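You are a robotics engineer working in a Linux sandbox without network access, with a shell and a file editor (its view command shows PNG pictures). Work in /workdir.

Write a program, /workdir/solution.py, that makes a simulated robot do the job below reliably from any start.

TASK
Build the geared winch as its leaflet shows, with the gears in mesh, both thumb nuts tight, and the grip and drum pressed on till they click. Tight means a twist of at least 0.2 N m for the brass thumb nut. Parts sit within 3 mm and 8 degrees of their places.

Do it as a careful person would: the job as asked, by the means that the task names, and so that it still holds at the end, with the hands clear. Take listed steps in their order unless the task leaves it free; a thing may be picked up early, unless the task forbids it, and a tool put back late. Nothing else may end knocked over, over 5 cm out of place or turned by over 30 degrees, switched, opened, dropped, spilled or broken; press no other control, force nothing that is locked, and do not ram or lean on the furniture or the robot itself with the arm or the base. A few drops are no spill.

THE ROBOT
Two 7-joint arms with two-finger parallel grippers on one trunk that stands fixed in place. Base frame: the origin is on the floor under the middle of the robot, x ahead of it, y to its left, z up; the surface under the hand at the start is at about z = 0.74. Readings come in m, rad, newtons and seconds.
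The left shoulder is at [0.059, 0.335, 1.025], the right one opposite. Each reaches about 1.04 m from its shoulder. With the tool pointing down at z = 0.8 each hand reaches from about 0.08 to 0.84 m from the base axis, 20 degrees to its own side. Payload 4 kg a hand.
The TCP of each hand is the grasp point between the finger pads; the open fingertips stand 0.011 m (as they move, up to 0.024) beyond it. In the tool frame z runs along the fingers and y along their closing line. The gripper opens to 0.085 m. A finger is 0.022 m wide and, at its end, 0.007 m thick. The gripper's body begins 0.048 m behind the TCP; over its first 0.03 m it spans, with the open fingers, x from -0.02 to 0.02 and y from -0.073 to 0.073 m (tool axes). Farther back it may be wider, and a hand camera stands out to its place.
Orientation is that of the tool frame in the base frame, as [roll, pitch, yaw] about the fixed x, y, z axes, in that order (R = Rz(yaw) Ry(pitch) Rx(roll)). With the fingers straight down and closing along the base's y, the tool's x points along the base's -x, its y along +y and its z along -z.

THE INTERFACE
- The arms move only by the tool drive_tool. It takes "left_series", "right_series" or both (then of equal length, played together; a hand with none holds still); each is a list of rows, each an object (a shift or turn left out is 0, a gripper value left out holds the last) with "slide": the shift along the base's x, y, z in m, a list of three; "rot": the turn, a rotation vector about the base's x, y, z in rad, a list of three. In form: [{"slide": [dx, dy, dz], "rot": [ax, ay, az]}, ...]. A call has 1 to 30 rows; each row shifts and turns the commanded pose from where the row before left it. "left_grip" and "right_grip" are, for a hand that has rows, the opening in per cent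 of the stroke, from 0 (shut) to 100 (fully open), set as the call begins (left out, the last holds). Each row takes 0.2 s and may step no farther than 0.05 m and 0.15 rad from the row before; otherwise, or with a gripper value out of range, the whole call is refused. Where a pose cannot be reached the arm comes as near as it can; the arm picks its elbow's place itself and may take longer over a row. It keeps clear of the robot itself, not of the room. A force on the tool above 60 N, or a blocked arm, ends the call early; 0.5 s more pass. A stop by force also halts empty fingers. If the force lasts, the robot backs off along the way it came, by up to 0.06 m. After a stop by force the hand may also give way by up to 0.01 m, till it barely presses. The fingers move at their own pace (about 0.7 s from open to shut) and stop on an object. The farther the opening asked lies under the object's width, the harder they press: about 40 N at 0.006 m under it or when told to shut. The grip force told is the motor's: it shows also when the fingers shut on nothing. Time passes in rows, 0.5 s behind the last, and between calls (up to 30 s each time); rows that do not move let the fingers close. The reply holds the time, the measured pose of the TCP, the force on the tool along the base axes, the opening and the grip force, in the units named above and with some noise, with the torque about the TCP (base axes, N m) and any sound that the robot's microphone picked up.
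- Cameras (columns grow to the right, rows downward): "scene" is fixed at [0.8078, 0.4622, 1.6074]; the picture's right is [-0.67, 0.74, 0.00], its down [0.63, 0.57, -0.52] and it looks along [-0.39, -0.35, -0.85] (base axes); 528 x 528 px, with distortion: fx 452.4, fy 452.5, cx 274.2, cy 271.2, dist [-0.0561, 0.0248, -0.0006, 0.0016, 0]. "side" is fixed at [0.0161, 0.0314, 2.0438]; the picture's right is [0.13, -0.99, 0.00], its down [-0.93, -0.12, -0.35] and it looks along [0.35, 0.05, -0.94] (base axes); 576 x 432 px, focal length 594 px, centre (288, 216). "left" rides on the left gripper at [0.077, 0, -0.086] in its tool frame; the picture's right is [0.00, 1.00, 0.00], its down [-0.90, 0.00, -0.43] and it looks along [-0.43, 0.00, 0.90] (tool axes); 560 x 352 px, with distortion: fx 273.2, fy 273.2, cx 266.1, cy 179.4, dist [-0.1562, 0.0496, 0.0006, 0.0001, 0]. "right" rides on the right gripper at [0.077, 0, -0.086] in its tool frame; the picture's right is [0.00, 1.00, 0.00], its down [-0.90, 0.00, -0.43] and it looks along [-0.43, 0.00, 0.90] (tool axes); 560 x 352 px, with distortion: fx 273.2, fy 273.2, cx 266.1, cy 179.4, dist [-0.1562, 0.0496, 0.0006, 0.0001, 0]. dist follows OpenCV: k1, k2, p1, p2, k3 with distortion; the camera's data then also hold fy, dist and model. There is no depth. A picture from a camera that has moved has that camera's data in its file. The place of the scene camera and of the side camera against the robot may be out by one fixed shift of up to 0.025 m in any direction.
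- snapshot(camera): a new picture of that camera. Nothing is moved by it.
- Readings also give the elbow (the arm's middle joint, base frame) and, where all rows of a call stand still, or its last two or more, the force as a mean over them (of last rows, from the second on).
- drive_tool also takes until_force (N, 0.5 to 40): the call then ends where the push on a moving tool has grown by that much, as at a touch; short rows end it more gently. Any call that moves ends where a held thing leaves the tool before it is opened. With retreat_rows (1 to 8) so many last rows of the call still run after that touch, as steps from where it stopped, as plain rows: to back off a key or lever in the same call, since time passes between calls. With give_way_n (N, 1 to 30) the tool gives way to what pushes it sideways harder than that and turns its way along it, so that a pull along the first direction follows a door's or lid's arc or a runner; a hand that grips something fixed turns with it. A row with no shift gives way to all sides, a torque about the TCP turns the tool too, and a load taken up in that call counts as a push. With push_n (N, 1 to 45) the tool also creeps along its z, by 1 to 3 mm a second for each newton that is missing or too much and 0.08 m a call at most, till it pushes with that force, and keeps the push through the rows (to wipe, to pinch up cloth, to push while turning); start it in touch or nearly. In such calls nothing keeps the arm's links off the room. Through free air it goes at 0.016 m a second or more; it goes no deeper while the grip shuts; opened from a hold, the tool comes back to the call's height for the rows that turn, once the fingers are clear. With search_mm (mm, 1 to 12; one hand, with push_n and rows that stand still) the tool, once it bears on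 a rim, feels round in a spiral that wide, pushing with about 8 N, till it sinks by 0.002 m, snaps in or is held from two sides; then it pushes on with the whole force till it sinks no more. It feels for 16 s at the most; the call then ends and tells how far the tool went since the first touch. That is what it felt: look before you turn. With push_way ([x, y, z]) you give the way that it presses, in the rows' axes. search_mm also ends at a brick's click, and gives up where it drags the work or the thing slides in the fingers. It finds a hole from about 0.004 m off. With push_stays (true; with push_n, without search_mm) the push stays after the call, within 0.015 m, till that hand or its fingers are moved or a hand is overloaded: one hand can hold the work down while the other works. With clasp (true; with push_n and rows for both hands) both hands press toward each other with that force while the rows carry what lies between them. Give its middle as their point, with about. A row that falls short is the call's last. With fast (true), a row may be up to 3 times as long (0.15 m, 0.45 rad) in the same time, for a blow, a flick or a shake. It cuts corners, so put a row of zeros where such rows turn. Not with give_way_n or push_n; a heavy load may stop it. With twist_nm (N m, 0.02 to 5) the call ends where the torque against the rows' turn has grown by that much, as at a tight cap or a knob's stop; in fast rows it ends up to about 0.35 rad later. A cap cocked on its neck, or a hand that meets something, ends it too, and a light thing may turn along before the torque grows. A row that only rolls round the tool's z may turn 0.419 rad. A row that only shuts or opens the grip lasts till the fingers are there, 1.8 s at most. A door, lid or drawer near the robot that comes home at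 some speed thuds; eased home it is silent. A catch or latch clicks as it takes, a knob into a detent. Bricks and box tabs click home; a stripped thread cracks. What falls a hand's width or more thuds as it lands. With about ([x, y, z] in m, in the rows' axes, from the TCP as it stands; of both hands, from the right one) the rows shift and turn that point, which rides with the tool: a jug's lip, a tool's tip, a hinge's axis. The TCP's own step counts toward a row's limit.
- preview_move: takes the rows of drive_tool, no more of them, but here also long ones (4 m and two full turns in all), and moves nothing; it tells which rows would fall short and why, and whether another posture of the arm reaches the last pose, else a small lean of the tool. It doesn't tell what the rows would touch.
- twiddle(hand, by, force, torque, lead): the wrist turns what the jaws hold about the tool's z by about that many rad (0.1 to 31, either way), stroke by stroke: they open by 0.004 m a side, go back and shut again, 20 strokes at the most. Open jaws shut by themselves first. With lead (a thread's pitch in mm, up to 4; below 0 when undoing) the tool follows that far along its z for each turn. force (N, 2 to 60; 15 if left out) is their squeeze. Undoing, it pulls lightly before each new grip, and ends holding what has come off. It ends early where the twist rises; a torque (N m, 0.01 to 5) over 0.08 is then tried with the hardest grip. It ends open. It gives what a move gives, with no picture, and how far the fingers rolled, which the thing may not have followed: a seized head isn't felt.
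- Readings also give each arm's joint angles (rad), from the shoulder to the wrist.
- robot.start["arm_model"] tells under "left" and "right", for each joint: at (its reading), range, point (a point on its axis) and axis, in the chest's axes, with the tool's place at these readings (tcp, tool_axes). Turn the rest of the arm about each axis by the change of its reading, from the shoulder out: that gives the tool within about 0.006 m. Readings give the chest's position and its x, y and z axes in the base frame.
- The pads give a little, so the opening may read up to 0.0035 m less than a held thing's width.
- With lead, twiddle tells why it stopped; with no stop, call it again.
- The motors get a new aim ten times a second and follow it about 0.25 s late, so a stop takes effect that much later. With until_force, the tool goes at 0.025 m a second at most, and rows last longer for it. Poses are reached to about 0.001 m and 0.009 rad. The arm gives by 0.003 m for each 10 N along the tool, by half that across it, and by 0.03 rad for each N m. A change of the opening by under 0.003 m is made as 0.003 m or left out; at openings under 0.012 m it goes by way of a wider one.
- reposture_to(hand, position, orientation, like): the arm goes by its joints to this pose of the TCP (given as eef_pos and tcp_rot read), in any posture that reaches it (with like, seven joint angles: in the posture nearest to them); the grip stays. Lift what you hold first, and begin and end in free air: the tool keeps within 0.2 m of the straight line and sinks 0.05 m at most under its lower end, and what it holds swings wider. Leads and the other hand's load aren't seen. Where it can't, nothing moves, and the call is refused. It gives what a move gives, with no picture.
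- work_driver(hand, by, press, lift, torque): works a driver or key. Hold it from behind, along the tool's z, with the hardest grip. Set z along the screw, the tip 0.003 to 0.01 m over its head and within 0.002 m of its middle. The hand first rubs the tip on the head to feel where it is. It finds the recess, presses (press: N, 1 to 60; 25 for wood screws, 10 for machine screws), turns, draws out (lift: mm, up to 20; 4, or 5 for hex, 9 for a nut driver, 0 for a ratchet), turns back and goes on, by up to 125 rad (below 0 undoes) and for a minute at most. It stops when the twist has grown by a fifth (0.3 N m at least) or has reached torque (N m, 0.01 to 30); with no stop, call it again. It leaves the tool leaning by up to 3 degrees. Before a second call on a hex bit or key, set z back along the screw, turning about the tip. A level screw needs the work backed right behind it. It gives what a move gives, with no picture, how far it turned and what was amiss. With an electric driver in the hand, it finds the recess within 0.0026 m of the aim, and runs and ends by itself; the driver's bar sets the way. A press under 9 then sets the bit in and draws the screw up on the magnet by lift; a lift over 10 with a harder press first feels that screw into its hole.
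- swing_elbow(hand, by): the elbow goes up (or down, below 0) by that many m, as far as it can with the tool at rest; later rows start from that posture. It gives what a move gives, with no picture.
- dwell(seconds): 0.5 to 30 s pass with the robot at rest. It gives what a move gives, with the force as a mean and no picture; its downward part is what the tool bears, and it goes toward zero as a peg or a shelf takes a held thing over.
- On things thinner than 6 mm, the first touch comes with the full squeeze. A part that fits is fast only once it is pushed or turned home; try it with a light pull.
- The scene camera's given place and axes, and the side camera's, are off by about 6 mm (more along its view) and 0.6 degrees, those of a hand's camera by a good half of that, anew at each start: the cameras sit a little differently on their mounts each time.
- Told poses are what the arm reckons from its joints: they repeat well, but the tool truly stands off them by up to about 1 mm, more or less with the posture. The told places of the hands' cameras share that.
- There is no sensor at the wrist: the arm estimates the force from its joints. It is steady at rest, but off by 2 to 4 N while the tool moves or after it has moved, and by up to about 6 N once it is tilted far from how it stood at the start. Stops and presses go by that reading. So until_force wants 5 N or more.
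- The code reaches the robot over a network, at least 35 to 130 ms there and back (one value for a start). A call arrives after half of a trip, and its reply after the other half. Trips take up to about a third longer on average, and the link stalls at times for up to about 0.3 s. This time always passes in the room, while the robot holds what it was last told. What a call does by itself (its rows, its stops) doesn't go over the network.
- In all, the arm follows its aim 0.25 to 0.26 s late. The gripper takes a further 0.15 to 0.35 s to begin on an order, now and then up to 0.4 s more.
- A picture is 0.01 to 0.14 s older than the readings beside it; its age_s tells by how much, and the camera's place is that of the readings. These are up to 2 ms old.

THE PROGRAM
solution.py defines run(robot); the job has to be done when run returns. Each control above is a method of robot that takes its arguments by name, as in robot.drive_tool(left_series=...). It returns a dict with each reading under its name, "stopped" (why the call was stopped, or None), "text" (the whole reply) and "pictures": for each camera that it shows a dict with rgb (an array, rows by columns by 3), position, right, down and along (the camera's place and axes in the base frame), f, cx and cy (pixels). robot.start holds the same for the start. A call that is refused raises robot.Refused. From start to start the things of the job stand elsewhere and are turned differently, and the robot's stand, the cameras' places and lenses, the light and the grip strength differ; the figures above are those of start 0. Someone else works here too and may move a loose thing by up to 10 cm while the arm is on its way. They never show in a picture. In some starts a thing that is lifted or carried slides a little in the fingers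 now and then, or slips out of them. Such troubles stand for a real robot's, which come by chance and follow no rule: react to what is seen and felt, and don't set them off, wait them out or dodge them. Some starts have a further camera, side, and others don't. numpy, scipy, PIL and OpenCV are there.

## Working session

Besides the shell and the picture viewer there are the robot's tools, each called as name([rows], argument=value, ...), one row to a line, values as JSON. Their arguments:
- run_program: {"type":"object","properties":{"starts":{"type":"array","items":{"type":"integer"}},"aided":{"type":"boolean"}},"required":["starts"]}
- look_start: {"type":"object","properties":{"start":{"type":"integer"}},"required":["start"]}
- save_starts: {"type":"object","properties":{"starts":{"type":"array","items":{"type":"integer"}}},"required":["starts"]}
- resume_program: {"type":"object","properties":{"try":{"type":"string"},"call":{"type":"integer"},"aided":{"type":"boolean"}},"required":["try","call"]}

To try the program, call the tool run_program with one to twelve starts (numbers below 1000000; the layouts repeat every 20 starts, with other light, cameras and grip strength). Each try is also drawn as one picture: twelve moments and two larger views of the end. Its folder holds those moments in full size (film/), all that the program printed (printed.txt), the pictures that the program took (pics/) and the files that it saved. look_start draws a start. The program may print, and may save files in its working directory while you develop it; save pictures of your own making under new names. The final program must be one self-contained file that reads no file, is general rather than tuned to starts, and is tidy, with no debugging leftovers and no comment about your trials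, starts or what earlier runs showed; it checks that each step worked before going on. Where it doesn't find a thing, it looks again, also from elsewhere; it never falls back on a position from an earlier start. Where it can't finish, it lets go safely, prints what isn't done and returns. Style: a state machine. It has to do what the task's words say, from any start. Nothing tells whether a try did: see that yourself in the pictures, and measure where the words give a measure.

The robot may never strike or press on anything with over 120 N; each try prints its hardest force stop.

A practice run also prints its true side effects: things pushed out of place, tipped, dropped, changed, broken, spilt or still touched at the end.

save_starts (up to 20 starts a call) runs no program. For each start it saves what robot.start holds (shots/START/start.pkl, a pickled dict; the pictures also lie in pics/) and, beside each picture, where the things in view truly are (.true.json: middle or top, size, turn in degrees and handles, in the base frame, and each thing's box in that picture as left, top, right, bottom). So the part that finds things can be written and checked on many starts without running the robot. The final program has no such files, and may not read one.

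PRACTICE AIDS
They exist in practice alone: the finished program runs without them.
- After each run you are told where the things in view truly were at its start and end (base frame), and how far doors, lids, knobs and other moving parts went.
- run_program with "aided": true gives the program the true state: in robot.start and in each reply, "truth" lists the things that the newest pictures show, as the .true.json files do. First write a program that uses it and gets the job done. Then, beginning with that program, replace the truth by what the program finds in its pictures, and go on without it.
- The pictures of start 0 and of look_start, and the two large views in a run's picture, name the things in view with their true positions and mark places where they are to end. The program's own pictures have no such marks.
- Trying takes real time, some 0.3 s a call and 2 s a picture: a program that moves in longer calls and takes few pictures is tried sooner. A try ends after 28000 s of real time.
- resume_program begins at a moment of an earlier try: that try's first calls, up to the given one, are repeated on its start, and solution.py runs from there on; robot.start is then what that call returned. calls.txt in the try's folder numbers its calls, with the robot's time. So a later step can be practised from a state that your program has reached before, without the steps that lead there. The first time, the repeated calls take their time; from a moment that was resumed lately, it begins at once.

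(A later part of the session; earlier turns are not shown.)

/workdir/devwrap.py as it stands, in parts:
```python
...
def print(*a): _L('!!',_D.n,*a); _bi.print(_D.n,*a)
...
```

run_program(starts=[40,44,49,50,51,52,56,43,45,53,58,59], aided=true)

```text
start 40: the program ran to its end; ended at 1640 s after 712 calls; force stops 0; side effects: none; picture: runs/013_start40/film.png
truly, at the start (base frame, m): steel axle middle [0.41, 0.381, 0.768], turned -90.0 degrees; steel axle middle [0.41, 0.347, 0.768], turned -90.0 degrees; steel axle middle [0.41, 0.313, 0.768], turned -90.0 degrees; steel axle middle [0.41, 0.279, 0.768], turned -90.0 degrees; short spacer middle [0.439, 0.475, 0.753], turned 92.0 degrees; tall spacer middle [0.529, 0.305, 0.758], turned -94.0 degrees; red drive pinion middle [0.635, 0.001, 0.774], turned 75.0 degrees; green double gear middle [0.571, -0.133, 0.757], turned 103.0 degrees; blue double gear middle [0.428, -0.079, 0.757], turned -61.0 degrees; yellow output gear middle [0.501, -0.24, 0.765], turned -114.0 degrees; bridge pillar middle [0.723, 0.387, 0.754], turned 171.0 degrees; bridge pillar middle [0.648, 0.068, 0.763], turned 56.0 degrees; winch bridge middle [0.415, 0.115, 0.761], turned -90.0 degrees; brass thumb nut middle [0.372, 0.175, 0.755], turned 160.0 degrees; brass thumb nut middle [0.593, 0.287, 0.755], turned -178.0 degrees; red drive grip middle [0.409, -0.21, 0.757], turned 78.0 degrees
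truly, at the end (base frame, m): steel axle middle [0.545, 0.06, 0.771], turned 90.0 degrees; steel axle middle [0.545, 0.097, 0.771], turned 90.0 degrees; steel axle middle [0.545, 0.134, 0.771], turned 89.0 degrees; steel axle middle [0.545, 0.17, 0.771], turned 89.0 degrees; short spacer middle [0.545, 0.098, 0.767], turned 90.0 degrees; tall spacer middle [0.545, 0.06, 0.772], turned -94.0 degrees; red drive pinion middle [0.545, 0.17, 0.788], turned 74.0 degrees; green double gear middle [0.545, 0.134, 0.771], turned 98.0 degrees; blue double gear middle [0.545, 0.098, 0.78], turned -79.0 degrees; yellow output gear middle [0.545, 0.059, 0.797], turned -84.0 degrees; bridge pillar middle [0.545, 0.015, 0.777], turned 170.0 degrees; bridge pillar middle [0.545, 0.216, 0.777], turned 56.0 degrees; winch bridge middle [0.545, 0.115, 0.795], turned 90.0 degrees; brass thumb nut middle [0.545, 0.015, 0.805], turned -172.0 degrees; brass thumb nut middle [0.546, 0.215, 0.805], turned 152.0 degrees; red drive grip middle [0.545, 0.17, 0.813], turned 78.0 degrees
530 CARRY: the part has left the fingers
712 The winch is built.

start 44: the program ran to its end; ended at 2072 s after 940 calls; force stops 0; side effects: winch grip is still touched; picture: runs/013_start44/film.png
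truly, at the start (base frame, m): steel axle middle [0.51, 0.331, 0.768], turned -90.0 degrees; steel axle middle [0.51, 0.297, 0.768], turned -90.0 degrees; steel axle middle [0.51, 0.263, 0.768], turned -90.0 degrees; steel axle middle [0.51, 0.229, 0.768], turned -90.0 degrees; short spacer middle [0.423, 0.388, 0.744], turned 37.0 degrees; tall spacer middle [0.568, 0.212, 0.758], turned 173.0 degrees; red drive pinion middle [0.73, -0.059, 0.774], turned -16.0 degrees; green double gear middle [0.764, -0.203, 0.755], turned -53.0 degrees; blue double gear middle [0.594, -0.243, 0.757], turned -114.0 degrees; yellow output gear middle [0.489, -0.26, 0.765], turned 152.0 degrees; bridge pillar middle [0.774, 0.054, 0.749], turned 89.0 degrees; bridge pillar middle [0.754, 0.161, 0.763], turned 18.0 degrees; winch bridge middle [0.515, 0.065, 0.761], turned -90.0 degrees; brass thumb nut middle [0.575, 0.456, 0.748], turned 74.0 degrees; brass thumb nut middle [0.787, 0.362, 0.746], turned -35.0 degrees; red drive grip middle [0.466, -0.052, 0.757], turned 0.0 degrees
truly, at the end (base frame, m): short spacer middle [0.646, 0.046, 0.767], turned -67.0 degrees; tall spacer middle [0.647, 0.01, 0.772], turned 174.0 degrees; red drive pinion middle [0.648, 0.12, 0.788], turned -28.0 degrees; green double gear middle [0.647, 0.083, 0.771], turned 14.0 degrees; blue double gear middle [0.646, 0.046, 0.78], turned -96.0 degrees; yellow output gear middle [0.647, 0.01, 0.797], turned 139.0 degrees; bridge pillar middle [0.647, -0.035, 0.777], turned -19.0 degrees; bridge pillar middle [0.647, 0.165, 0.777], turned 17.0 degrees; winch bridge middle [0.647, 0.065, 0.795], turned -90.0 degrees; brass thumb nut middle [0.647, -0.035, 0.805], turned 135.0 degrees; brass thumb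 nut middle [0.647, 0.165, 0.805], turned -112.0 degrees; red drive grip middle [0.648, 0.119, 0.813], turned 2.0 degrees; yellow winding drum middle [0.621, -0.102, 0.76], turned -116.0 degrees; winch base middle [0.647, 0.065, 0.78], turned -90.0 degrees; winch parts board middle [0.601, 0.065, 0.751], turned -90.0 degrees; winch leaflet middle [0.912, 0.062, 0.873], turned -91.0 degrees
438 LOCATE: the pillar is not where it was
636 INSPECT: the thumb nut is not on its seat
758 PRESS: the red grip does not click
776 PRESS: the red grip does not click
794 PRESS: the red grip does not click
812 PRESS: the red grip does not click
831 PRESS: the red grip does not click
849 PRESS: the red grip does not click
867 PRESS: the red grip does not click
885 PRESS: the red grip does not click
903 PRESS: the red grip does not click
921 PRESS: the red grip does not click
939 PRESS: the red grip does not click
940 FINISH: the left arm has no free way
940 Not done: red grip, drum

start 49: the program ran to its end; ended at 1510 s after 789 calls; force stops 0; side effects: none; picture: runs/013_start49/film.png
truly, at the start (base frame, m): steel axle middle [0.36, 0.181, 0.768], turned -90.0 degrees; steel axle middle [0.36, 0.147, 0.768], turned -90.0 degrees; steel axle middle [0.36, 0.113, 0.768], turned -90.0 degrees; steel axle middle [0.36, 0.079, 0.768], turned -90.0 degrees; short spacer middle [0.305, 0.236, 0.753], turned 33.0 degrees; tall spacer middle [0.503, 0.254, 0.758], turned 11.0 degrees; red drive pinion middle [0.573, -0.123, 0.774], turned 36.0 degrees; green double gear middle [0.518, -0.37, 0.757], turned -48.0 degrees; blue double gear middle [0.333, -0.38, 0.757], turned -35.0 degrees; yellow output gear middle [0.288, -0.118, 0.764], turned 32.0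 degrees; bridge pillar middle [0.574, 0.093, 0.763], turned -131.0 degrees; bridge pillar middle [0.527, 0.312, 0.749], turned 1.0 degrees; winch bridge middle [0.365, -0.085, 0.761], turned -90.0 degrees; brass thumb nut middle [0.285, 0.162, 0.749], turned -24.0 degrees; brass thumb nut middle [0.525, 0.138, 0.755], turned -121.0 degrees; red drive grip middle [0.417, 0.009, 0.757], turned -107.0 degrees
truly, at the end (base frame, m): steel axle middle [0.549, -0.25, 0.78], turned -97.0 degrees; steel axle middle [0.547, -0.213, 0.778], turned -7.0 degrees; steel axle middle [0.544, -0.177, 0.776], turned -74.0 degrees; short spacer middle [0.547, -0.213, 0.774], turned 44.0 degrees; tall spacer middle [0.55, -0.25, 0.781], turned 12.0 degrees; red drive pinion middle [0.541, -0.139, 0.791], turned 97.0 degrees; green double gear middle [0.544, -0.177, 0.776], turned -73.0 degrees; blue double gear middle [0.484, -0.103, 0.767], turned 56.0 degrees; yellow output gear middle [0.283, -0.148, 0.761], turned -3.0 degrees; bridge pillar middle [0.562, 0.1, 0.763], turned -129.0 degrees; bridge pillar middle [0.527, 0.312, 0.749], turned 1.0 degrees; winch bridge middle [0.372, -0.125, 0.761], turned -90.0 degrees; brass thumb nut middle [0.287, 0.153, 0.746], turned -55.0 degrees; brass thumb nut middle [0.533, 0.098, 0.755], turned -121.0 degrees; red drive grip middle [0.424, -0.031, 0.757], turned -108.0 degrees; yellow winding drum middle [0.514, -0.485, 0.76], turned -106.0 degrees
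353 LOWER: the part has left the fingers
428 LOCATE: the blue double gear is not where it was
498 INSPECT: the blue double gear is not on its seat
546 LOCATE: the blue double gear is not where it was
579 LOCATE: no blue double gear is to be seen
610 LOCATE: no blue double gear is to be seen
643 LOCATE: no blue double gear is to be seen
675 LOCATE: no blue double gear is to be seen
721 LOCATE: the blue double gear is not where it was
754 LOCATE: no blue double gear is to be seen
787 LOCATE: no blue double gear is to be seen
789 Not done: blue double gear, yellow output gear, pillar, pillar, bridge, thumb nut, thumb nut, red grip, drum

start 50: the program ran to its end; ended at 1780 s after 723 calls; force stops 0; side effects: none; picture: runs/013_start50/film.png
truly, at the start (base frame, m): steel axle middle [0.41, 0.181, 0.768], turned -90.0 degrees; steel axle middle [0.41, 0.147, 0.768], turned -90.0 degrees; steel axle middle [0.41, 0.113, 0.768], turned -90.0 degrees; steel axle middle [0.41, 0.079, 0.768], turned -90.0 degrees; short spacer middle [0.367, 0.022, 0.753], turned -21.0 degrees; tall spacer middle [0.539, 0.261, 0.758], turned 67.0 degrees; red drive pinion middle [0.633, -0.164, 0.774], turned -60.0 degrees; green double gear middle [0.592, -0.439, 0.757], turned 163.0 degrees; blue double gear middle [0.377, -0.279, 0.757], turned -109.0 degrees; yellow output gear middle [0.472, -0.299, 0.765], turned -46.0 degrees; bridge pillar middle [0.674, 0.18, 0.749], turned 82.0 degrees; bridge pillar middle [0.619, 0.309, 0.754], turned -47.0 degrees; winch bridge middle [0.415, -0.085, 0.761], turned -90.0 degrees; brass thumb nut middle [0.472, 0.263, 0.755], turned 167.0 degrees; brass thumb nut middle [0.652, 0.257, 0.755], turned 28.0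 degrees; red drive grip middle [0.527, -0.418, 0.757], turned -110.0 degrees
truly, at the end (base frame, m): steel axle middle [0.546, -0.141, 0.771], turned 102.0 degrees; steel axle middle [0.545, -0.104, 0.771], turned 99.0 degrees; steel axle middle [0.546, -0.068, 0.771], turned 91.0 degrees; steel axle middle [0.546, -0.031, 0.771], turned 92.0 degrees; short spacer middle [0.545, -0.104, 0.767], turned -85.0 degrees; tall spacer middle [0.546, -0.141, 0.772], turned 72.0 degrees; red drive pinion middle [0.546, -0.031, 0.788], turned -59.0 degrees; green double gear middle [0.546, -0.067, 0.771], turned 166.0 degrees; blue double gear middle [0.544, -0.104, 0.78], turned -104.0 degrees; yellow output gear middle [0.546, -0.141, 0.797], turned -3.0 degrees; bridge pillar middle [0.546, 0.014, 0.777], turned -165.0 degrees; bridge pillar middle [0.545, -0.186, 0.777], turned -48.0 degrees; winch bridge middle [0.545, -0.086, 0.795], turned -90.0 degrees; brass thumb nut middle [0.545, 0.014, 0.805], turned 141.0 degrees; brass thumb nut middle [0.545, -0.186, 0.805], turned 8.0 degrees; red drive grip middle [0.546, -0.031, 0.813], turned -109.0 degrees
274 LOCATE: the red pinion is not where it was
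723 The winch is built.

start 51: the program ran to its end; ended at 2049 s after 905 calls; force stops 0; side effects: none; picture: runs/013_start51/film.png
truly, at the start (base frame, m): steel axle middle [0.31, 0.181, 0.768], turned -90.0 degrees; steel axle middle [0.31, 0.147, 0.768], turned -90.0 degrees; steel axle middle [0.31, 0.113, 0.768], turned -90.0 degrees; steel axle middle [0.31, 0.079, 0.768], turned -90.0 degrees; short spacer middle [0.411, 0.219, 0.753], turned -158.0 degrees; tall spacer middle [0.343, 0.101, 0.758], turned -14.0 degrees; red drive pinion middle [0.516, -0.223, 0.774], turned 94.0 degrees; green double gear middle [0.61, -0.368, 0.748], turned -10.0 degrees; blue double gear middle [0.381, -0.266, 0.757], turned 25.0 degrees; yellow output gear middle [0.226, -0.08, 0.761], turned -47.0 degrees; bridge pillar middle [0.5, 0.136, 0.763], turned -153.0 degrees; bridge pillar middle [0.532, 0.065, 0.763], turned -151.0 degrees; winch bridge middle [0.315, -0.085, 0.761], turned -90.0 degrees; brass thumb nut middle [0.397, 0.307, 0.752], turned -179.0 degrees; brass thumb nut middle [0.516, 0.192, 0.755], turned 149.0 degrees; red drive grip middle [0.454, -0.32, 0.757], turned 121.0 degrees
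truly, at the end (base frame, m): short spacer middle [0.445, -0.103, 0.767], turned -172.0 degrees; tall spacer middle [0.446, -0.139, 0.772], turned -103.0 degrees; red drive pinion middle [0.445, -0.029, 0.788], turned 90.0 degrees; green double gear middle [0.445, -0.066, 0.771], turned -14.0 degrees; blue double gear middle [0.445, -0.103, 0.78], turned 24.0 degrees; yellow output gear middle [0.446, -0.14, 0.797], turned -146.0 degrees; bridge pillar middle [0.445, -0.185, 0.777], turned -154.0 degrees; bridge pillar middle [0.445, 0.016, 0.777], turned -151.0 degrees; winch bridge middle [0.445, -0.085, 0.795], turned -90.0 degrees; brass thumb nut middle [0.445, -0.184, 0.805], turned 141.0 degrees; brass thumb nut middle [0.445, 0.016, 0.805], turned 129.0 degrees; red drive grip middle [0.445, -0.029, 0.813], turned 121.0 degrees; yellow winding drum middle [0.446, -0.14, 0.816], turned 157.0 degrees; winch parts board middle [0.4, -0.085, 0.751], turned -90.0 degrees; winch base middle [0.445, -0.084, 0.78], turned -90.0 degrees
218 PICK: the fingers did not get the short spacer
228 LOCATE: the short spacer is not where it was
750 CARRY: the left arm has no free way
905 The winch is built.

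start 52: the program ran to its end; ended at 1674 s after 707 calls; force stops 0; side effects: none; picture: runs/013_start52/film.png
truly, at the start (base frame, m): steel axle middle [0.46, 0.181, 0.768], turned -90.0 degrees; steel axle middle [0.46, 0.147, 0.768], turned -90.0 degrees; steel axle middle [0.46, 0.113, 0.768], turned -90.0 degrees; steel axle middle [0.46, 0.079, 0.768], turned -90.0 degrees; short spacer middle [0.503, 0.31, 0.748], turned 180.0 degrees; tall spacer middle [0.403, 0.247, 0.758], turned 131.0 degrees; red drive pinion middle [0.673, -0.199, 0.774], turned 82.0 degrees; green double gear middle [0.722, -0.375, 0.754], turned -115.0 degrees; blue double gear middle [0.387, -0.288, 0.755], turned -95.0 degrees; yellow output gear middle [0.379, -0.387, 0.761], turned -125.0 degrees; bridge pillar middle [0.679, 0.127, 0.763], turned 74.0 degrees; bridge pillar middle [0.667, -0.069, 0.763], turned -31.0 degrees; winch bridge middle [0.465, -0.085, 0.761], turned -90.0 degrees; brass thumb nut middle [0.398, 0.075, 0.755], turned -135.0 degrees; brass thumb nut middle [0.7, 0.177, 0.755], turned -147.0 degrees; red drive grip middle [0.41, -0.019, 0.757], turned 19.0 degrees
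truly, at the end (base frame, m): short spacer middle [0.595, -0.102, 0.767], turned 94.0 degrees; tall spacer middle [0.595, -0.139, 0.772], turned 144.0 degrees; red drive pinion middle [0.595, -0.029, 0.788], turned 73.0 degrees; green double gear middle [0.595, -0.066, 0.771], turned -52.0 degrees; blue double gear middle [0.595, -0.102, 0.78], turned -20.0 degrees; yellow output gear middle [0.596, -0.139, 0.797], turned -36.0 degrees; bridge pillar middle [0.595, -0.184, 0.777], turned 74.0 degrees; bridge pillar middle [0.595, 0.016, 0.777], turned -32.0 degrees; winch bridge middle [0.595, -0.085, 0.795], turned -90.0 degrees; brass thumb nut middle [0.595, -0.184, 0.805], turned 31.0 degrees; brass thumb nut middle [0.595, 0.016, 0.805], turned -162.0 degrees; red drive grip middle [0.595, -0.029, 0.813], turned 63.0 degrees; yellow winding drum middle [0.596, -0.139, 0.816], turned 162.0 degrees
707 The winch is built.

start 56: the program ran to its end; ended at 1524 s after 755 calls; force stops 0; side effects: none; picture: runs/013_start56/film.png
truly, at the start (base frame, m): steel axle middle [0.31, 0.281, 0.768], turned -90.0 degrees; steel axle middle [0.31, 0.247, 0.768], turned -90.0 degrees; steel axle middle [0.31, 0.213, 0.768], turned -90.0 degrees; steel axle middle [0.31, 0.179, 0.768], turned -90.0 degrees; short spacer middle [0.231, 0.291, 0.748], turned 94.0 degrees; tall spacer middle [0.364, 0.049, 0.758], turned 153.0 degrees; red drive pinion middle [0.493, -0.299, 0.774], turned 8.0 degrees; green double gear middle [0.576, -0.296, 0.753], turned 28.0 degrees; blue double gear middle [0.247, 0.006, 0.757], turned 152.0 degrees; yellow output gear middle [0.411, -0.3, 0.765], turned 93.0 degrees; bridge pillar middle [0.532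, 0.241, 0.763], turned -55.0 degrees; bridge pillar middle [0.55, 0.147, 0.763], turned 116.0 degrees; winch bridge middle [0.315, 0.015, 0.761], turned -90.0 degrees; brass thumb nut middle [0.238, 0.161, 0.751], turned 140.0 degrees; brass thumb nut middle [0.497, 0.173, 0.755], turned -51.0 degrees; red drive grip middle [0.355, -0.173, 0.757], turned 59.0 degrees
truly, at the end (base frame, m): steel axle middle [0.31, 0.281, 0.768], turned -90.0 degrees; steel axle middle [0.445, 0.034, 0.771], turned -90.0 degrees; steel axle middle [0.31, 0.213, 0.768], turned -56.0 degrees; steel axle middle [0.445, 0.07, 0.771], turned 91.0 degrees; short spacer middle [0.231, 0.291, 0.748], turned 94.0 degrees; tall spacer middle [0.364, 0.049, 0.758], turned 153.0 degrees; red drive pinion middle [0.493, -0.299, 0.774], turned 8.0 degrees; green double gear middle [0.576, -0.296, 0.753], turned 28.0 degrees; blue double gear middle [0.247, 0.006, 0.757], turned 152.0 degrees; yellow output gear middle [0.411, -0.3, 0.765], turned 93.0 degrees; bridge pillar middle [0.532, 0.241, 0.763], turned -55.0 degrees; bridge pillar middle [0.55, 0.147, 0.763], turned 116.0 degrees; winch bridge middle [0.315, 0.015, 0.761], turned -90.0 degrees; brass thumb nut middle [0.238, 0.161, 0.751], turned 140.0 degrees; brass thumb nut middle [0.497, 0.173, 0.755], turned -51.0 degrees; red drive grip middle [0.355, -0.173, 0.757], turned 59.0 degrees
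130 PICK: the part has left the fingers
182 LOCATE: the axle is not where it was
261 LOCATE: the axle is not where it was
313 LOCATE: the axle is not where it was
363 LOCATE: the axle is not where it was
418 PICK: the fingers did not get the axle
476 PICK: the fingers did not get the axle
494 LOCATE: the axle is not where it was
544 LOCATE: the axle is not where it was
595 LOCATE: the axle is not where it was
647 LOCATE: the axle is not where it was
697 LOCATE: the axle is not where it was
752 PICK: the fingers did not get the axle
755 Not done: axle, axle, short spacer, tall spacer, red pinion, green double gear, blue double gear, yellow output gear, pillar, pillar, bridge, thumb nut, thumb nut, red grip, drum

start 43: the program ran to its end; ended at 1317 s after 598 calls; force stops 0; side effects: none; picture: runs/013_start43/film.png
truly, at the start (base frame, m): steel axle middle [0.31, 0.281, 0.768], turned -90.0 degrees; steel axle middle [0.31, 0.247, 0.768], turned -90.0 degrees; steel axle middle [0.31, 0.213, 0.768], turned -90.0 degrees; steel axle middle [0.31, 0.179, 0.768], turned -90.0 degrees; short spacer middle [0.233, 0.066, 0.744], turned -127.0 degrees; tall spacer middle [0.429, 0.168, 0.758], turned -159.0 degrees; red drive pinion middle [0.548, -0.317, 0.774], turned 161.0 degrees; green double gear middle [0.543, -0.253, 0.757], turned -105.0 degrees; blue double gear middle [0.408, -0.328, 0.757], turned -65.0 degrees; yellow output gear middle [0.463, -0.224, 0.765], turned 146.0 degrees; bridge pillar middle [0.535, 0.407, 0.754], turned 35.0 degrees; bridge pillar middle [0.52, 0.135, 0.763], turned 92.0 degrees; winch bridge middle [0.315, 0.015, 0.761], turned -90.0 degrees; brass thumb nut middle [0.282, 0.351, 0.755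], turned 57.0 degrees; brass thumb nut middle [0.541, 0.074, 0.755], turned -112.0 degrees; red drive grip middle [0.248, -0.171, 0.757], turned -175.0 degrees
truly, at the end (base frame, m): steel axle middle [0.444, -0.039, 0.771], turned 90.0 degrees; steel axle middle [0.444, -0.003, 0.771], turned -89.0 degrees; steel axle middle [0.445, 0.034, 0.771], turned 6.0 degrees; steel axle middle [0.444, 0.071, 0.771], turned 91.0 degrees; short spacer middle [0.295, 0.062, 0.757], turned -86.0 degrees; tall spacer middle [0.429, 0.168, 0.758], turned -159.0 degrees; red drive pinion middle [0.548, -0.317, 0.774], turned 161.0 degrees; green double gear middle [0.543, -0.253, 0.757], turned -105.0 degrees; blue double gear middle [0.408, -0.328, 0.757], turned -65.0 degrees; yellow output gear middle [0.463, -0.224, 0.765], turned 146.0 degrees; bridge pillar middle [0.535, 0.407, 0.754], turned 35.0 degrees; bridge pillar middle [0.52, 0.135, 0.763], turned 92.0 degrees; winch bridge middle [0.315, 0.015, 0.761], turned -90.0 degrees; brass thumb nut middle [0.282, 0.351, 0.755], turned 57.0 degrees; brass thumb nut middle [0.541, 0.074, 0.755], turned -112.0 degrees; red drive grip middle [0.248, -0.171, 0.757], turned -175.0 degrees
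134 CARRY: the part has left the fingers
185 LOCATE: the axle is not where it was
235 PICK: there is no way to take the axle
251 PICK: there is no way to take the axle
363 CARRY: the part has left the fingers
418 LOCATE: the short spacer is not where it was
467 PICK: there is no way to take the short spacer
483 PICK: there is no way to take the short spacer
499 PICK: there is no way to take the short spacer
515 PICK: there is no way to take the short spacer
531 PICK: there is no way to take the short spacer
547 PICK: there is no way to take the short spacer
563 PICK: there is no way to take the short spacer
579 PICK: there is no way to take the short spacer
595 PICK: there is no way to take the short spacer
598 Not done: short spacer, tall spacer, red pinion, green double gear, blue double gear, yellow output gear, pillar, pillar, bridge, thumb nut, thumb nut, red grip, drum

start 45: the program ran to its end; ended at 1047 s after 585 calls; force stops 0; side effects: none; picture: runs/013_start45/film.png
truly, at the start (base frame, m): steel axle middle [0.41, 0.331, 0.768], turned -90.0 degrees; steel axle middle [0.41, 0.297, 0.768], turned -90.0 degrees; steel axle middle [0.41, 0.263, 0.768], turned -90.0 degrees; steel axle middle [0.41, 0.229, 0.768], turned -90.0 degrees; short spacer middle [0.379, 0.368, 0.753], turned -154.0 degrees; tall spacer middle [0.472, 0.416, 0.758], turned -179.0 degrees; red drive pinion middle [0.651, 0.0, 0.774], turned -180.0 degrees; green double gear middle [0.646, -0.263, 0.757], turned -38.0 degrees; blue double gear middle [0.375, -0.209, 0.757], turned -160.0 degrees; yellow output gear middle [0.475, -0.108, 0.765], turned 87.0 degrees; bridge pillar middle [0.666, 0.409, 0.754], turned 13.0 degrees; bridge pillar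 middle [0.647, 0.279, 0.763], turned -47.0 degrees; winch bridge middle [0.415, 0.065, 0.761], turned -90.0 degrees; brass thumb nut middle [0.471, 0.114, 0.755], turned 178.0 degrees; brass thumb nut middle [0.654, 0.096, 0.755], turned 108.0 degrees; red drive grip middle [0.513, -0.206, 0.757], turned -85.0 degrees
truly, at the end (base frame, m): steel axle middle [0.41, 0.331, 0.768], turned -90.0 degrees; steel axle middle [0.549, 0.287, 0.753], turned -120.0 degrees; steel axle middle [0.545, 0.084, 0.771], turned 90.0 degrees; steel axle middle [0.544, 0.121, 0.771], turned 90.0 degrees; short spacer middle [0.379, 0.368, 0.753], turned -154.0 degrees; tall spacer middle [0.472, 0.416, 0.758], turned -179.0 degrees; red drive pinion middle [0.651, 0.0, 0.774], turned -180.0 degrees; green double gear middle [0.646, -0.263, 0.757], turned -38.0 degrees; blue double gear middle [0.375, -0.209, 0.757], turned -160.0 degrees; yellow output gear middle [0.475, -0.108, 0.765], turned 87.0 degrees; bridge pillar middle [0.666, 0.409, 0.754], turned 13.0 degrees; bridge pillar middle [0.647, 0.279, 0.763], turned -47.0 degrees; winch bridge middle [0.415, 0.065, 0.761], turned -90.0 degrees; brass thumb nut middle [0.471, 0.114, 0.755], turned 178.0 degrees; brass thumb nut middle [0.654, 0.096, 0.755], turned 108.0 degrees; red drive grip middle [0.513, -0.206, 0.757], turned -85.0 degrees
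159 CARRY: the part has left the fingers
209 LOCATE: the axle is not where it was
256 LOCATE: the axle is not where it was
304 LOCATE: the axle is not where it was
353 LOCATE: the axle is not where it was
400 LOCATE: the axle is not where it was
448 LOCATE: the axle is not where it was
522 CARRY: the left arm has no free way
541 PUT_BY: the left arm has no free way
560 PUT_BY: the left arm has no free way
579 PUT_BY: the left arm has no free way
585 Not done: axle, axle, short spacer, tall spacer, red pinion, green double gear, blue double gear, yellow output gear, pillar, pillar, bridge, thumb nut, thumb nut, red grip, drum

start 53: the program ran to its end; ended at 1467 s after 737 calls; force stops 0; side effects: none; picture: runs/013_start53/film.png
truly, at the start (base frame, m): steel axle middle [0.46, 0.231, 0.768], turned -90.0 degrees; steel axle middle [0.46, 0.197, 0.768], turned -90.0 degrees; steel axle middle [0.46, 0.163, 0.768], turned -90.0 degrees; steel axle middle [0.46, 0.129, 0.768], turned -90.0 degrees; short spacer middle [0.513, 0.085, 0.753], turned -104.0 degrees; tall spacer middle [0.415, 0.277, 0.758], turned -24.0 degrees; red drive pinion middle [0.697, 0.022, 0.774], turned -89.0 degrees; green double gear middle [0.678, -0.209, 0.757], turned 142.0 degrees; blue double gear middle [0.522, -0.344, 0.757], turned 76.0 degrees; yellow output gear middle [0.612, -0.333, 0.765], turned 106.0 degrees; bridge pillar middle [0.646, 0.246, 0.763], turned -92.0 degrees; bridge pillar middle [0.667, 0.06, 0.763], turned -99.0 degrees; winch bridge middle [0.465, -0.035, 0.761], turned -90.0 degrees; brass thumb nut middle [0.532, 0.342, 0.755], turned -74.0 degrees; brass thumb nut middle [0.697, 0.24, 0.755], turned -104.0 degrees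; red drive grip middle [0.399, 0.003, 0.757], turned -86.0 degrees
truly, at the end (base frame, m): steel axle middle [0.46, 0.231, 0.768], turned 169.0 degrees; steel axle middle [0.594, 0.021, 0.771], turned 90.0 degrees; steel axle middle [0.572, 0.057, 0.767], turned -25.0 degrees; short spacer middle [0.513, 0.085, 0.753], turned -104.0 degrees; tall spacer middle [0.415, 0.277, 0.758], turned -24.0 degrees; red drive pinion middle [0.697, 0.022, 0.774], turned -89.0 degrees; green double gear middle [0.678, -0.209, 0.757], turned 142.0 degrees; blue double gear middle [0.522, -0.344, 0.757], turned 76.0 degrees; yellow output gear middle [0.612, -0.333, 0.765], turned 106.0 degrees; bridge pillar middle [0.646, 0.246, 0.763], turned -92.0 degrees; bridge pillar middle [0.667, 0.06, 0.763], turned -99.0 degrees; winch bridge middle [0.465, -0.035, 0.761], turned -90.0 degrees; brass thumb nut middle [0.532, 0.342, 0.755], turned -74.0 degrees; brass thumb nut middle [0.697, 0.24, 0.755], turned -104.0 degrees; red drive grip middle [0.399, 0.003, 0.757], turned -86.0 degrees; yellow winding drum middle [0.422, -0.356, 0.76], turned -164.0 degrees
100 CARRY: the part has left the fingers
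148 LOCATE: the axle is not where it was
255 LOCATE: the axle is not where it was
304 LOCATE: the axle is not where it was
351 LOCATE: the axle is not where it was
398 CARRY: the part has left the fingers
448 LOCATE: the axle is not where it was
495 LOCATE: the axle is not where it was
543 LOCATE: the axle is not where it was
591 LOCATE: the axle is not where it was
638 LOCATE: the axle is not where it was
686 LOCATE: the axle is not where it was
734 LOCATE: the axle is not where it was
737 Not done: axle, axle, short spacer, tall spacer, red pinion, green double gear, blue double gear, yellow output gear, pillar, pillar, bridge, thumb nut, thumb nut, red grip, drum

start 58: the program ran to its end; ended at 2037 s after 1110 calls; force stops 0; side effects: none; picture: runs/013_start58/film.png
truly, at the start (base frame, m): steel axle middle [0.41, 0.331, 0.768], turned -90.0 degrees; steel axle middle [0.41, 0.297, 0.768], turned -90.0 degrees; steel axle middle [0.41, 0.263, 0.768], turned -90.0 degrees; steel axle middle [0.41, 0.229, 0.768], turned -90.0 degrees; short spacer middle [0.377, 0.193, 0.753], turned 12.0 degrees; tall spacer middle [0.443, 0.406, 0.758], turned -163.0 degrees; red drive pinion middle [0.638, -0.075, 0.774], turned 40.0 degrees; green double gear middle [0.638, -0.255, 0.757], turned -117.0 degrees; blue double gear middle [0.49, -0.276, 0.757], turned 54.0 degrees; yellow output gear middle [0.374, -0.288, 0.765], turned -170.0 degrees; bridge pillar middle [0.633, 0.172, 0.763], turned -84.0 degrees; bridge pillar middle [0.598, 0.223, 0.763], turned 104.0 degrees; winch bridge middle [0.415, 0.065, 0.761], turned -90.0 degrees; brass thumb nut middle [0.509, 0.402, 0.755], turned 135.0 degrees; brass thumb nut middle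 [0.6, 0.278, 0.755], turned 9.0 degrees; red drive grip middle [0.461, 0.005, 0.757], turned -19.0 degrees
truly, at the end (base frame, m): steel axle middle [0.545, 0.047, 0.771], turned 92.0 degrees; steel axle middle [0.545, 0.084, 0.771], turned 91.0 degrees; short spacer middle [0.544, 0.047, 0.767], turned -78.0 degrees; tall spacer middle [0.545, 0.011, 0.772], turned -162.0 degrees; red drive pinion middle [0.545, 0.12, 0.788], turned 165.0 degrees; green double gear middle [0.545, 0.084, 0.771], turned -97.0 degrees; blue double gear middle [0.544, 0.047, 0.78], turned 49.0 degrees; yellow output gear middle [0.545, 0.01, 0.797], turned -159.0 degrees; bridge pillar middle [0.545, -0.034, 0.777], turned -85.0 degrees; bridge pillar middle [0.545, 0.166, 0.777], turned 104.0 degrees; winch bridge middle [0.484, 0.075, 0.768], turned -104.0 degrees; brass thumb nut middle [0.508, 0.402, 0.755], turned 135.0 degrees; brass thumb nut middle [0.599, 0.278, 0.755], turned 9.0 degrees; red drive grip middle [0.46, 0.005, 0.757], turned -19.0 degrees; yellow winding drum middle [0.364, -0.203, 0.76], turned -16.0 degrees; winch parts board middle [0.499, 0.065, 0.751], turned -90.0 degrees
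189 CARRY: the part has left the fingers
238 LOCATE: the axle is not where it was
285 LOCATE: the axle is not where it was
333 LOCATE: the axle is not where it was
382 LOCATE: the axle is not where it was
429 LOCATE: the axle is not where it was
576 CARRY: the part has left the fingers
681 CARRY: the part has left the fingers
760 CARRY: the part has left the fingers
899 CARRY: the part has left the fingers
941 PICK: there is no way to take the bridge
987 PICK: there is no way to take the bridge
1003 PICK: there is no way to take the bridge
1011 PICK: there is no way to take the bridge
1027 PICK: there is no way to take the bridge
1043 PICK: there is no way to take the bridge
1059 PICK: there is no way to take the bridge
1075 PICK: there is no way to take the bridge
1091 PICK: there is no way to take the bridge
1107 PICK: there is no way to take the bridge
1110 Not done: bridge, thumb nut, thumb nut, red grip, drum

start 59: the program ran to its end; ended at 1497 s after 832 calls; force stops 0; side effects: none; picture: runs/013_start59/film.png
truly, at the start (base frame, m): steel axle middle [0.51, 0.231, 0.768], turned -90.0 degrees; steel axle middle [0.51, 0.197, 0.768], turned -90.0 degrees; steel axle middle [0.51, 0.163, 0.768], turned -90.0 degrees; steel axle middle [0.51, 0.129, 0.768], turned -90.0 degrees; short spacer middle [0.463, 0.303, 0.753], turned 176.0 degrees; tall spacer middle [0.605, 0.317, 0.758], turned 27.0 degrees; red drive pinion middle [0.75, -0.214, 0.774], turned 70.0 degrees; green double gear middle [0.683, -0.212, 0.757], turned -100.0 degrees; blue double gear middle [0.481, -0.212, 0.757], turned 27.0 degrees; yellow output gear middle [0.456, -0.127, 0.765], turned -77.0 degrees; bridge pillar middle [0.669, 0.316, 0.763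], turned -49.0 degrees; bridge pillar middle [0.721, 0.201, 0.763], turned -11.0 degrees; winch bridge middle [0.515, -0.035, 0.761], turned -90.0 degrees; brass thumb nut middle [0.649, 0.168, 0.755], turned -158.0 degrees; brass thumb nut middle [0.749, 0.127, 0.755], turned -110.0 degrees; red drive grip middle [0.463, 0.085, 0.757], turned -82.0 degrees
truly, at the end (base frame, m): steel axle middle [0.645, -0.053, 0.771], turned -91.0 degrees; steel axle middle [0.645, -0.016, 0.771], turned -91.0 degrees; short spacer middle [0.645, -0.053, 0.767], turned 167.0 degrees; red drive pinion middle [0.645, 0.02, 0.788], turned 76.0 degrees; green double gear middle [0.645, -0.016, 0.771], turned -23.0 degrees; blue double gear middle [0.645, -0.053, 0.78], turned 12.0 degrees; yellow output gear middle [0.645, -0.089, 0.797], turned 23.0 degrees; bridge pillar middle [0.645, -0.135, 0.777], turned -35.0 degrees; bridge pillar middle [0.646, 0.065, 0.777], turned -12.0 degrees; winch bridge middle [0.566, -0.033, 0.752], turned -90.0 degrees; brass thumb nut middle [0.649, 0.168, 0.755], turned -158.0 degrees; brass thumb nut middle [0.749, 0.127, 0.755], turned -110.0 degrees; red drive grip middle [0.463, 0.085, 0.757], turned -82.0 degrees; yellow winding drum middle [0.578, -0.304, 0.76], turned -78.0 degrees
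127 CARRY: the part has left the fingers
176 LOCATE: the axle is not where it was
400 CARRY: the part has left the fingers
487 CARRY: the part has left the fingers
574 CARRY: the part has left the fingers
717 CARRY: the part has left the fingers
757 PICK: there is no way to take the bridge
765 PICK: there is no way to take the bridge
773 PICK: there is no way to take the bridge
781 PICK: there is no way to take the bridge
789 PICK: there is no way to take the bridge
797 PICK: there is no way to take the bridge
805 PICK: there is no way to take the bridge
813 PICK: there is no way to take the bridge
821 PICK: there is no way to take the bridge
829 PICK: there is no way to take the bridge
832 Not done: bridge, thumb nut, thumb nut, red grip, drum
```

```bash
cd /workdir; for d in runs/013_*; do echo -n "$d $(grep -o 'real[0-9]*' $d/log.txt | tail -1); "; done; echo; grep -n -A32 'LOCATE 8 blue' runs/013_start49/log.txt | head -44 | cut -c1-250; sed -n 338,356p runs/013_start49/calls.txt | cut -c1-200
```

```text
runs/013_start40 real2524; runs/013_start43 real1352; runs/013_start44 real3232; runs/013_start45 real1006; runs/013_start49 real1620; runs/013_start50 real2772; runs/013_start51 real2961; runs/013_start52 real2508; runs/013_start53 real1309; runs/013_start56 real1334; runs/013_start58 real1925; runs/013_start59 real1426; 
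79:326 LOCATE 8 blue double gear t598 real630
80-    plan 2.2s left None
81-    pinpoint 2.2s blue double gear 1.03 [ 333.  -379.6  757.5] tilt 0 hd 55.7 err [0.  0.4 0.5] tilt 0
82-    identify 2.2s blue double gear 2 views 1.03 
83-    plan 0.0s right lean 10 tip [ 2.1  2.1 11. ] open 39 cost 0.74 tooltilt 10
84-   338 drive r t623 [ 332.5 -380.6  783.6] F [-0.5 -0.1  1.4] w26.9 right=0 
85-    in hand [ 494.3 -102.6  823.7] tilt 0 hd 52.2 err [-0.7 -0.6  3.7] tilt 2
86-   346 drive r t635 [ 494.3 -104.   810.1] F [-0.5  0.7  2.4] w26.9 until=8 stopped in row 10 (right hand): FELT
87-   350 drive r t640 [ 494.8 -103.5  810.1] F [-0.1 -1.9  1.3] w26.9 until=8 stopped in row 4 (right hand): FELT
88-   352 drive r t642 [ 495.7 -103.5  810. ] F [-1.9 -0.4 -0.6] w26.9 until=8 stopped in row 4 (right hand): FELT
89-   353 drive r t659 [ 495.8 -111.7  813.4] F [ 0.5  1.2 -0.9] w0.0 push_=10 searc=4 stopped in row 5 (right hand): the held thing left the tool the right tool went since the first touch: [-0.0001, -0.0087, 0.0035]
90-!! 353 LOWER: the part has left the fingers
91-353 RECOVER 8 blue double gear t659 real839
92-355 SURVEY 8 blue double gear t661 real847
93-    find_leaflet 0.4s [682.5 -54.6 740. ] 15
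94-    likeliest 0.0s blue d [ 497. -100.]; yellow [ 292. -117.]; pillar [556. 142.]; pillar [526. 311.]; thumb  [525. 139.]; thumb  [283. 161.]; red gr [418.  10.]; drum [ 510. -444.] of 8
95:388 LOCATE 8 blue double gear t716 real890
96-    plan 0.4s left None
97-    plan 0.4s right None
98-    pinpoint 2.4s blue double gear 0.87 [ 497.4 -101.5  771.5] tilt 180 hd 176.4 err [-0.6  0.5 -8.5] tilt 0
99-    identify 2.4s blue double gear 2 views 0.87 
100-    pinpoint 4.8s blue double gear 0.91 [ 497.3 -101.6  771.5] tilt 180 hd -56.3 err [-0.7  0.4 -8.5] tilt 0
101-    identify 4.8s blue double gear 4 views 0.91 
102-    plan 0.4s left None
103-    plan 0.4s right None
104-    plan 13.3s left None
105-    plan 7.0s right lean 50 tip [-1.5 -2.6  5. ] open 63 cost 37.54 tooltilt 50
106-   410 drive r t799 [ 497.9 -114.7  788.8] F [-2.4 -3.5  0.5] w51.2 right=0 
107-411 PUT_BY 8 blue double gear t801 real1003
108-   412 reposture_to REFUSED it found no way there; nothing moved
109-   413 reposture_to REFUSED it found no way there; nothing moved
110-   417 drive r t812 [ 545.3 -306.3  837.5] F [-0.4 -0.4  1.3] w51.2 until=8 stopped in row 6 (right hand): FELT
111:419 LOCATE 8 blue double gear t814 real1058
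112-    plan 0.9s left None
113-    pinpoint 2.0s blue double gear 0.22 [ 551.7 -288.5  773.5] tilt 90 hd 22.6 err [ 68.7 -73.5   5.5] tilt 26
114-    identify 2.0s blue double gear 2 views 0.22 
115-!! 428 LOCATE: the blue double gear is not where it was
116-428 RECOVER 8 blue double gear t829 real1071
117-429 SURVEY 8 blue double gear t832 real1073
118-    find_leaflet 0.5s [680.5 -50.6 740. ] 15
119-    likeliest 0.0s blue d [ 482. -216.]; yellow [ 297. -160.]; pillar [563. 100.]; pillar [527. 311.]; thumb  [533.  98.]; thumb  [288. 153.]; red gr [424. -31.]; drum [ 514. -489.] of 8
120:459 LOCATE 8 blue double gear t878 real1121
121-    pinpoint 2.1s blue double gear 1.19 [ 482.4 -215.4  767.1] tilt 26 hd 7.1 err [-0.6 -0.4 -0.9] tilt 26
122-    identify 2.1s blue double gear 2 views 1.19 
338 622.8 s drive_tool
339 624.6 s drive_tool
340 626.0 s drive_tool
341 628.5 s reposture_to
342 629.4 s reposture_to
343 630.2 s drive_tool
344 630.3 s snapshot
345 632.1 s drive_tool
346 634.7 s drive_tool
347 635.7 s drive_tool
348 637.0 s drive_tool
349 638.2 s drive_tool
350 639.7 s drive_tool
351 641.0 s drive_tool
352 642.5 s drive_tool
353 658.6 s drive_tool
354 659.9 s drive_tool
355 661.3 s drive_tool
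356 662.7 s drive_tool
```

```bash
cd /workdir; grep -H 'in hand' runs/013_*/log.txt | sed 's/runs.013_start//; s/.log.txt: *in hand//' | python -c "
import sys,re
import numpy as np
n=0
for l in sys.stdin:
    m=re.search(r'err \[(.*)\] tilt (\d+)',l)
    if not m: continue
    e=np.array(m[1].split(),float); t=int(m[2]); n+=1
    if abs(e).max()>1.6 or 1<t<179: print(l.strip())
print(n)"; grep -H -E 'FALSE|left the tool|heard' runs/013_*/log.txt | sed 's/runs.013_start//; s/.log.txt: *//' | cut -c1-200 | grep -v twidd | head -60
```

```text
44 [644.4 118.3 837.9] tilt 0 hd -179.7 err [-0.6 -1.7 -0.1] tilt 0
44 [644.5 -36.2 833.5] tilt 0 hd 0.3 err [-0.5  0.8 -1.5] tilt 15
49 [ 494.3 -102.6  823.7] tilt 0 hd 52.2 err [-0.7 -0.6  3.7] tilt 2
50 [ 545.  -139.4  837.6] tilt 0 hd -179.9 err [-0.   0.6  0.6] tilt 2
125
40530 repos l t1134 [406.3 149.2 847.9] F [-0.3  2.3  1.2] w0.0 stopped (left hand): the held thing left the tool
40653 drive l t1535 [545.8 168.5 844.5] F [-5.1  2.1 26.6] w0.0 push_=27  heard: snap
40700 drive l t1620 [546.2  58.7 850. ] F [-3.6  4.4 26.5] w0.0 push_=27  heard: snap
44737 drive r t1723 [644.9 116.2 831.9] F [ 1.3 -2.1  2.5] w30.1 push_=10 searc=4 stopped in row 5 (right hand): it sank and bears again, or is held from two sides the right tool went since the first 
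49353 drive r t659 [ 495.8 -111.7  813.4] F [ 0.5  1.2 -0.9] w0.0 push_=10 searc=4 stopped in row 5 (right hand): the held thing left the tool the right tool went since the first touch: [-0.0001, -0.0
50666 drive r t1663 [545.  -27.2 844.6] F [-8.5 -5.5 36.1] w0.0 push_=36  heard: snap
50711 drive r t1760 [ 545.7 -136.9  850.2] F [-7.3 -0.2 27.6] w0.0 push_=27  heard: snap
51848 drive r t1950 [445.3 -30.2 844.7] F [-7.3 -6.1 36.2] w0.0 push_=36  heard: snap
51893 drive r t2029 [ 446.5 -138.7  850.1] F [-6.6 -3.1 35. ] w0.0 push_=36  heard: snap
52651 drive r t1581 [595.4 -29.2 844.8] F [-7.  -4.2 26.9] w0.0 push_=27  heard: snap
52695 drive r t1654 [ 596.  -138.9  850. ] F [-5.6 -3.3 27.2] w0.0 push_=27  heard: snap
53398 drive l t759 [459.2 232.1 863.7] F [0.9 2.1 1. ] w0.0 stopped in row 6 (left hand): the held thing left the tool
56130 drive l t240 [309.2 210.1 863.6] F [ 0.3 -1.  -0.7] w0.0 stopped in row 6 (left hand): the held thing left the tool
```

```bash
cd /workdir; grep -A52 'LOCATE 14 thumb' runs/013_start44/log.txt | head -70 | cut -c1-330
```

```text
597 LOCATE 14 thumb nut t1283 real1701
    plan 2.1s right None
    pinpoint 1.0s thumb nut 1.12 [574.9 455.9 748.7] tilt 12 hd 0.1 err [-0.1 -1.1  0.7] tilt 15
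    pinpoint 1.2s drum 0.33 [571.3 458.3 751. ] tilt 0 hd -0.0 
    identify 2.1s thumb nut 2 views 1.12 
    pinpoint 1.9s thumb nut 0.77 [575.2 457.7 746.5] tilt 0 hd 0.0 err [ 0.2  0.7 -1.5] tilt 15
    pinpoint 2.3s drum 0.28 [574.1 455.5 751. ] tilt 0 hd 0.0 
    identify 4.2s thumb nut 4 views 0.77 
    plan 0.0s left lean 0 tip [0.  0.  2.5] open 38 cost 0.16 tooltilt 0
   617 drive l t1327 [575.2 457.7 766.5] F [-1.4  1.7 -0.3] w25.9 left_=0 
    in hand [644.5 -36.2 833.5] tilt 0 hd 0.3 err [-0.5  0.8 -1.5] tilt 15
   624 drive l t1338 [644.2 -36.2 837.4] F [-1.4  0.1 -0.2] w25.9 until=8 stopped in row 5 (left hand): FELT
   625 drive l t1348 [640.9 -32.3 834.6] F [-0.5  1.1  0.2] w25.9 push_=10 searc=4 stopped in row 5 (left hand): it sank and bears again, or is held from two sides the left tool went since the first touch: [-0.0033, 0.0039, -0.0026]
    lower end let_go 1.3 drop 0
    find_on_peg 0.1s 0.16 d [ 0.8  0.7 -7.8] [645.4 -35.6 805.6] tilt 0 hd -0.2 err [ 63.4 -26.6  50.6] tilt 0
!! 636 INSPECT: the thumb nut is not on its seat
636 RECOVER 14 thumb nut t1365 real1828
637 SURVEY 14 thumb nut t1366 real1829
    find_leaflet 0.4s [816.7  62.4 740. ] -1
    likeliest 0.0s thumb  [582.  -9.]; red gr [467. -52.]; drum [ 620. -102.] of 3
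667 LOCATE 14 thumb nut t1415 real1864
    pinpoint 1.0s thumb nut 1.00 [581.7  -9.4 755.5] tilt 0 hd 0.0 err [-0.3 -0.4  0.5] tilt 0
    pinpoint 1.2s drum 0.31 [579.7  -8.7 760. ] tilt 0 hd -0.0 
    identify 2.3s thumb nut 2 views 1.00 
    plan 0.0s right lean 0 tip [-0.   0.   2.5] open 38 cost 0.25 tooltilt 0
   679 drive r t1444 [582.1  -9.6 774.9] F [ 0.6 -1.5  2.3] w25.9 right=0 
    in hand [644.9 -34.6 833. ] tilt 0 hd -89.8 err [-0.1  0.4  0. ] tilt 0
    lower end let_go 0.1 drop 0
    find_on_peg 0.1s 1.13 d [ 0.  -0.   0.7] [645.  -34.7 813.5] tilt 0 hd -89.8 err [-0.   0.3  0.5] tilt 0
697 SCREW 14 thumb nut t1472 real1918
   702 twidd r t1544 [643.9 -35.2 823.1] F [ 2.3 -1.7  1.8] w38.4  fingers rolled: 16.755 strokes: 6
   704 twidd r t1605 [643.5 -35.5 824. ] F [ 2.2 -0.7  1.4] w38.4  fingers rolled: 12.566 strokes: 5
   706 twidd r t1658 [644.1 -34.9 824.9] F [ 1.2 -0.9  3.1] w38.7 the twist at the wrist rose to the torque asked for fingers rolled: 8.762 strokes: 5
   708 twidd r t1673 [644.4 -33.9 826.9] F [ 1.6 -1.2  3.3] w38.7 the twist at the wrist rose to the torque asked for fingers rolled: 0.279 strokes: 2
    find_on_peg 0.1s 1.01 d [-0.   0.  -6.7] [644.9 -34.7 806. ] tilt 0 hd -89.8 err [-0.1  0.3  1. ] tilt 0
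718 LOCATE 15 red grip t1689 real2505
    pinpoint 1.0s red grip 0.61 [465.8 -52.  757. ] tilt 0 hd 0.0 err [-0.2  0.   0. ] tilt 0
    identify 1.0s red grip 2 views 0.61 
    plan 0.1s right lean 10 tip [0. 0. 4.] open 42 cost 0.43 tooltilt 10
   730 drive r t1710 [465.8 -56.7 775.5] F [ 1.5 -1.   3. ] w30.1 right=0 
    in hand [645.  120.  836.2] tilt 0 hd 0.1 err [-0.   0.   0.2] tilt 1
   737 drive r t1723 [644.9 116.2 831.9] F [ 1.3 -2.1  2.5] w30.1 push_=10 searc=4 stopped in row 5 (right hand): it sank and bears again, or is held from two sides the right tool went since the first touch: [-0.0004, -0.0001, -0.0065] heard: snap
    lower end let_go -0.8 drop 0
    find_on_peg 0.1s 1.01 d [-0.2  0.3 -0.7] [644.9 120.5 813.6] tilt 0 hd 0.2 err [-0.1  0.5  0.6] tilt 0
748 PRESS 15 red grip t1739 real2568
   751 drive l t1748 [300.5 380.1 999.9] F [-2.8 -1.2 -1.1] w0.0 left_=0 
   755 drive l t1757 [645.  117.7 845.5] F [-6.8  1.7 17.9] w0.0 push_=18 
   756 drive l t1759 [645.3 117.8 845.4] F [-10.    3.   27.7] w0.0 push_=27 
   757 drive l t1760 [645.7 117.6 845.3] F [-13.1   4.1  36.2] w0.0 push_=36 
   758 drive l t1762 [646.  117.6 845.1] F [-15.5   4.8  45.5] w0.0 push_=45 
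!! 758 PRESS: the red grip does not click
758 RECOVER 15 red grip t1762 real2617
    find_on_peg 0.1s 0.93 d [ 0.7  0.1 -1.1] [645.1 118.7 813.8] tilt 0 hd 0.2 err [-0.9 -1.3  0.8] tilt 0
768 PRESS 15 red grip t1776 real2634
   769 drive l t1778 [626.9 109.9 891. ] F [-2.2 -1.4  1. ] w0.0 left_=0 
   773 drive l t1788 [645.2 118.5 845.5] F [-7.4  1.5 18.5] w0.0 push_=18 
   774 drive l t1789 [645.3 118.5 845.4] F [-10.7   3.1  26.9] w0.0 push_=27 
   775 drive l t1791 [645.4 118.3 845.3] F [-13.5   4.9  36.7] w0.0 push_=36 
   776 drive l t1792 [645.5 118.2 845.2] F [-16.5   6.2  45.1] w0.0 push_=45 
!! 776 PRESS: the red grip does not click
776 RECOVER 15 red grip t1792 real2678
    find_on_peg 0.1s 0.93 d [ 0.8  0.1 -1.3] [645.3 118.7 813.5] tilt 0 hd 0.2 err [-0.7 -1.3  0.5] tilt 0
786 PRESS 15 red grip t1806 real2695
   787 drive l t1809 [625.9 108.3 890.9] F [-2.2  0.1  0.7] w0.0 left_=0 
   791 drive l t1818 [644.8 118.2 845.7] F [-6.3  2.  17.6] w0.0 push_=18 
   792 drive l t1820 [645.2 117.9 845.5] F [-10.1   3.6  27.8] w0.0 push_=27 
   793 drive l t1821 [645.3 117.9 845.4] F [-13.    4.6  35.9] w0.0 push_=36 
   794 drive l t1823 [645.5 117.8 845.3] F [-16.8   6.1  45.8] w0.0 push_=45 
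!! 794 PRESS: the red grip does not click
794 RECOVER 15 red grip t1823 real2734
```

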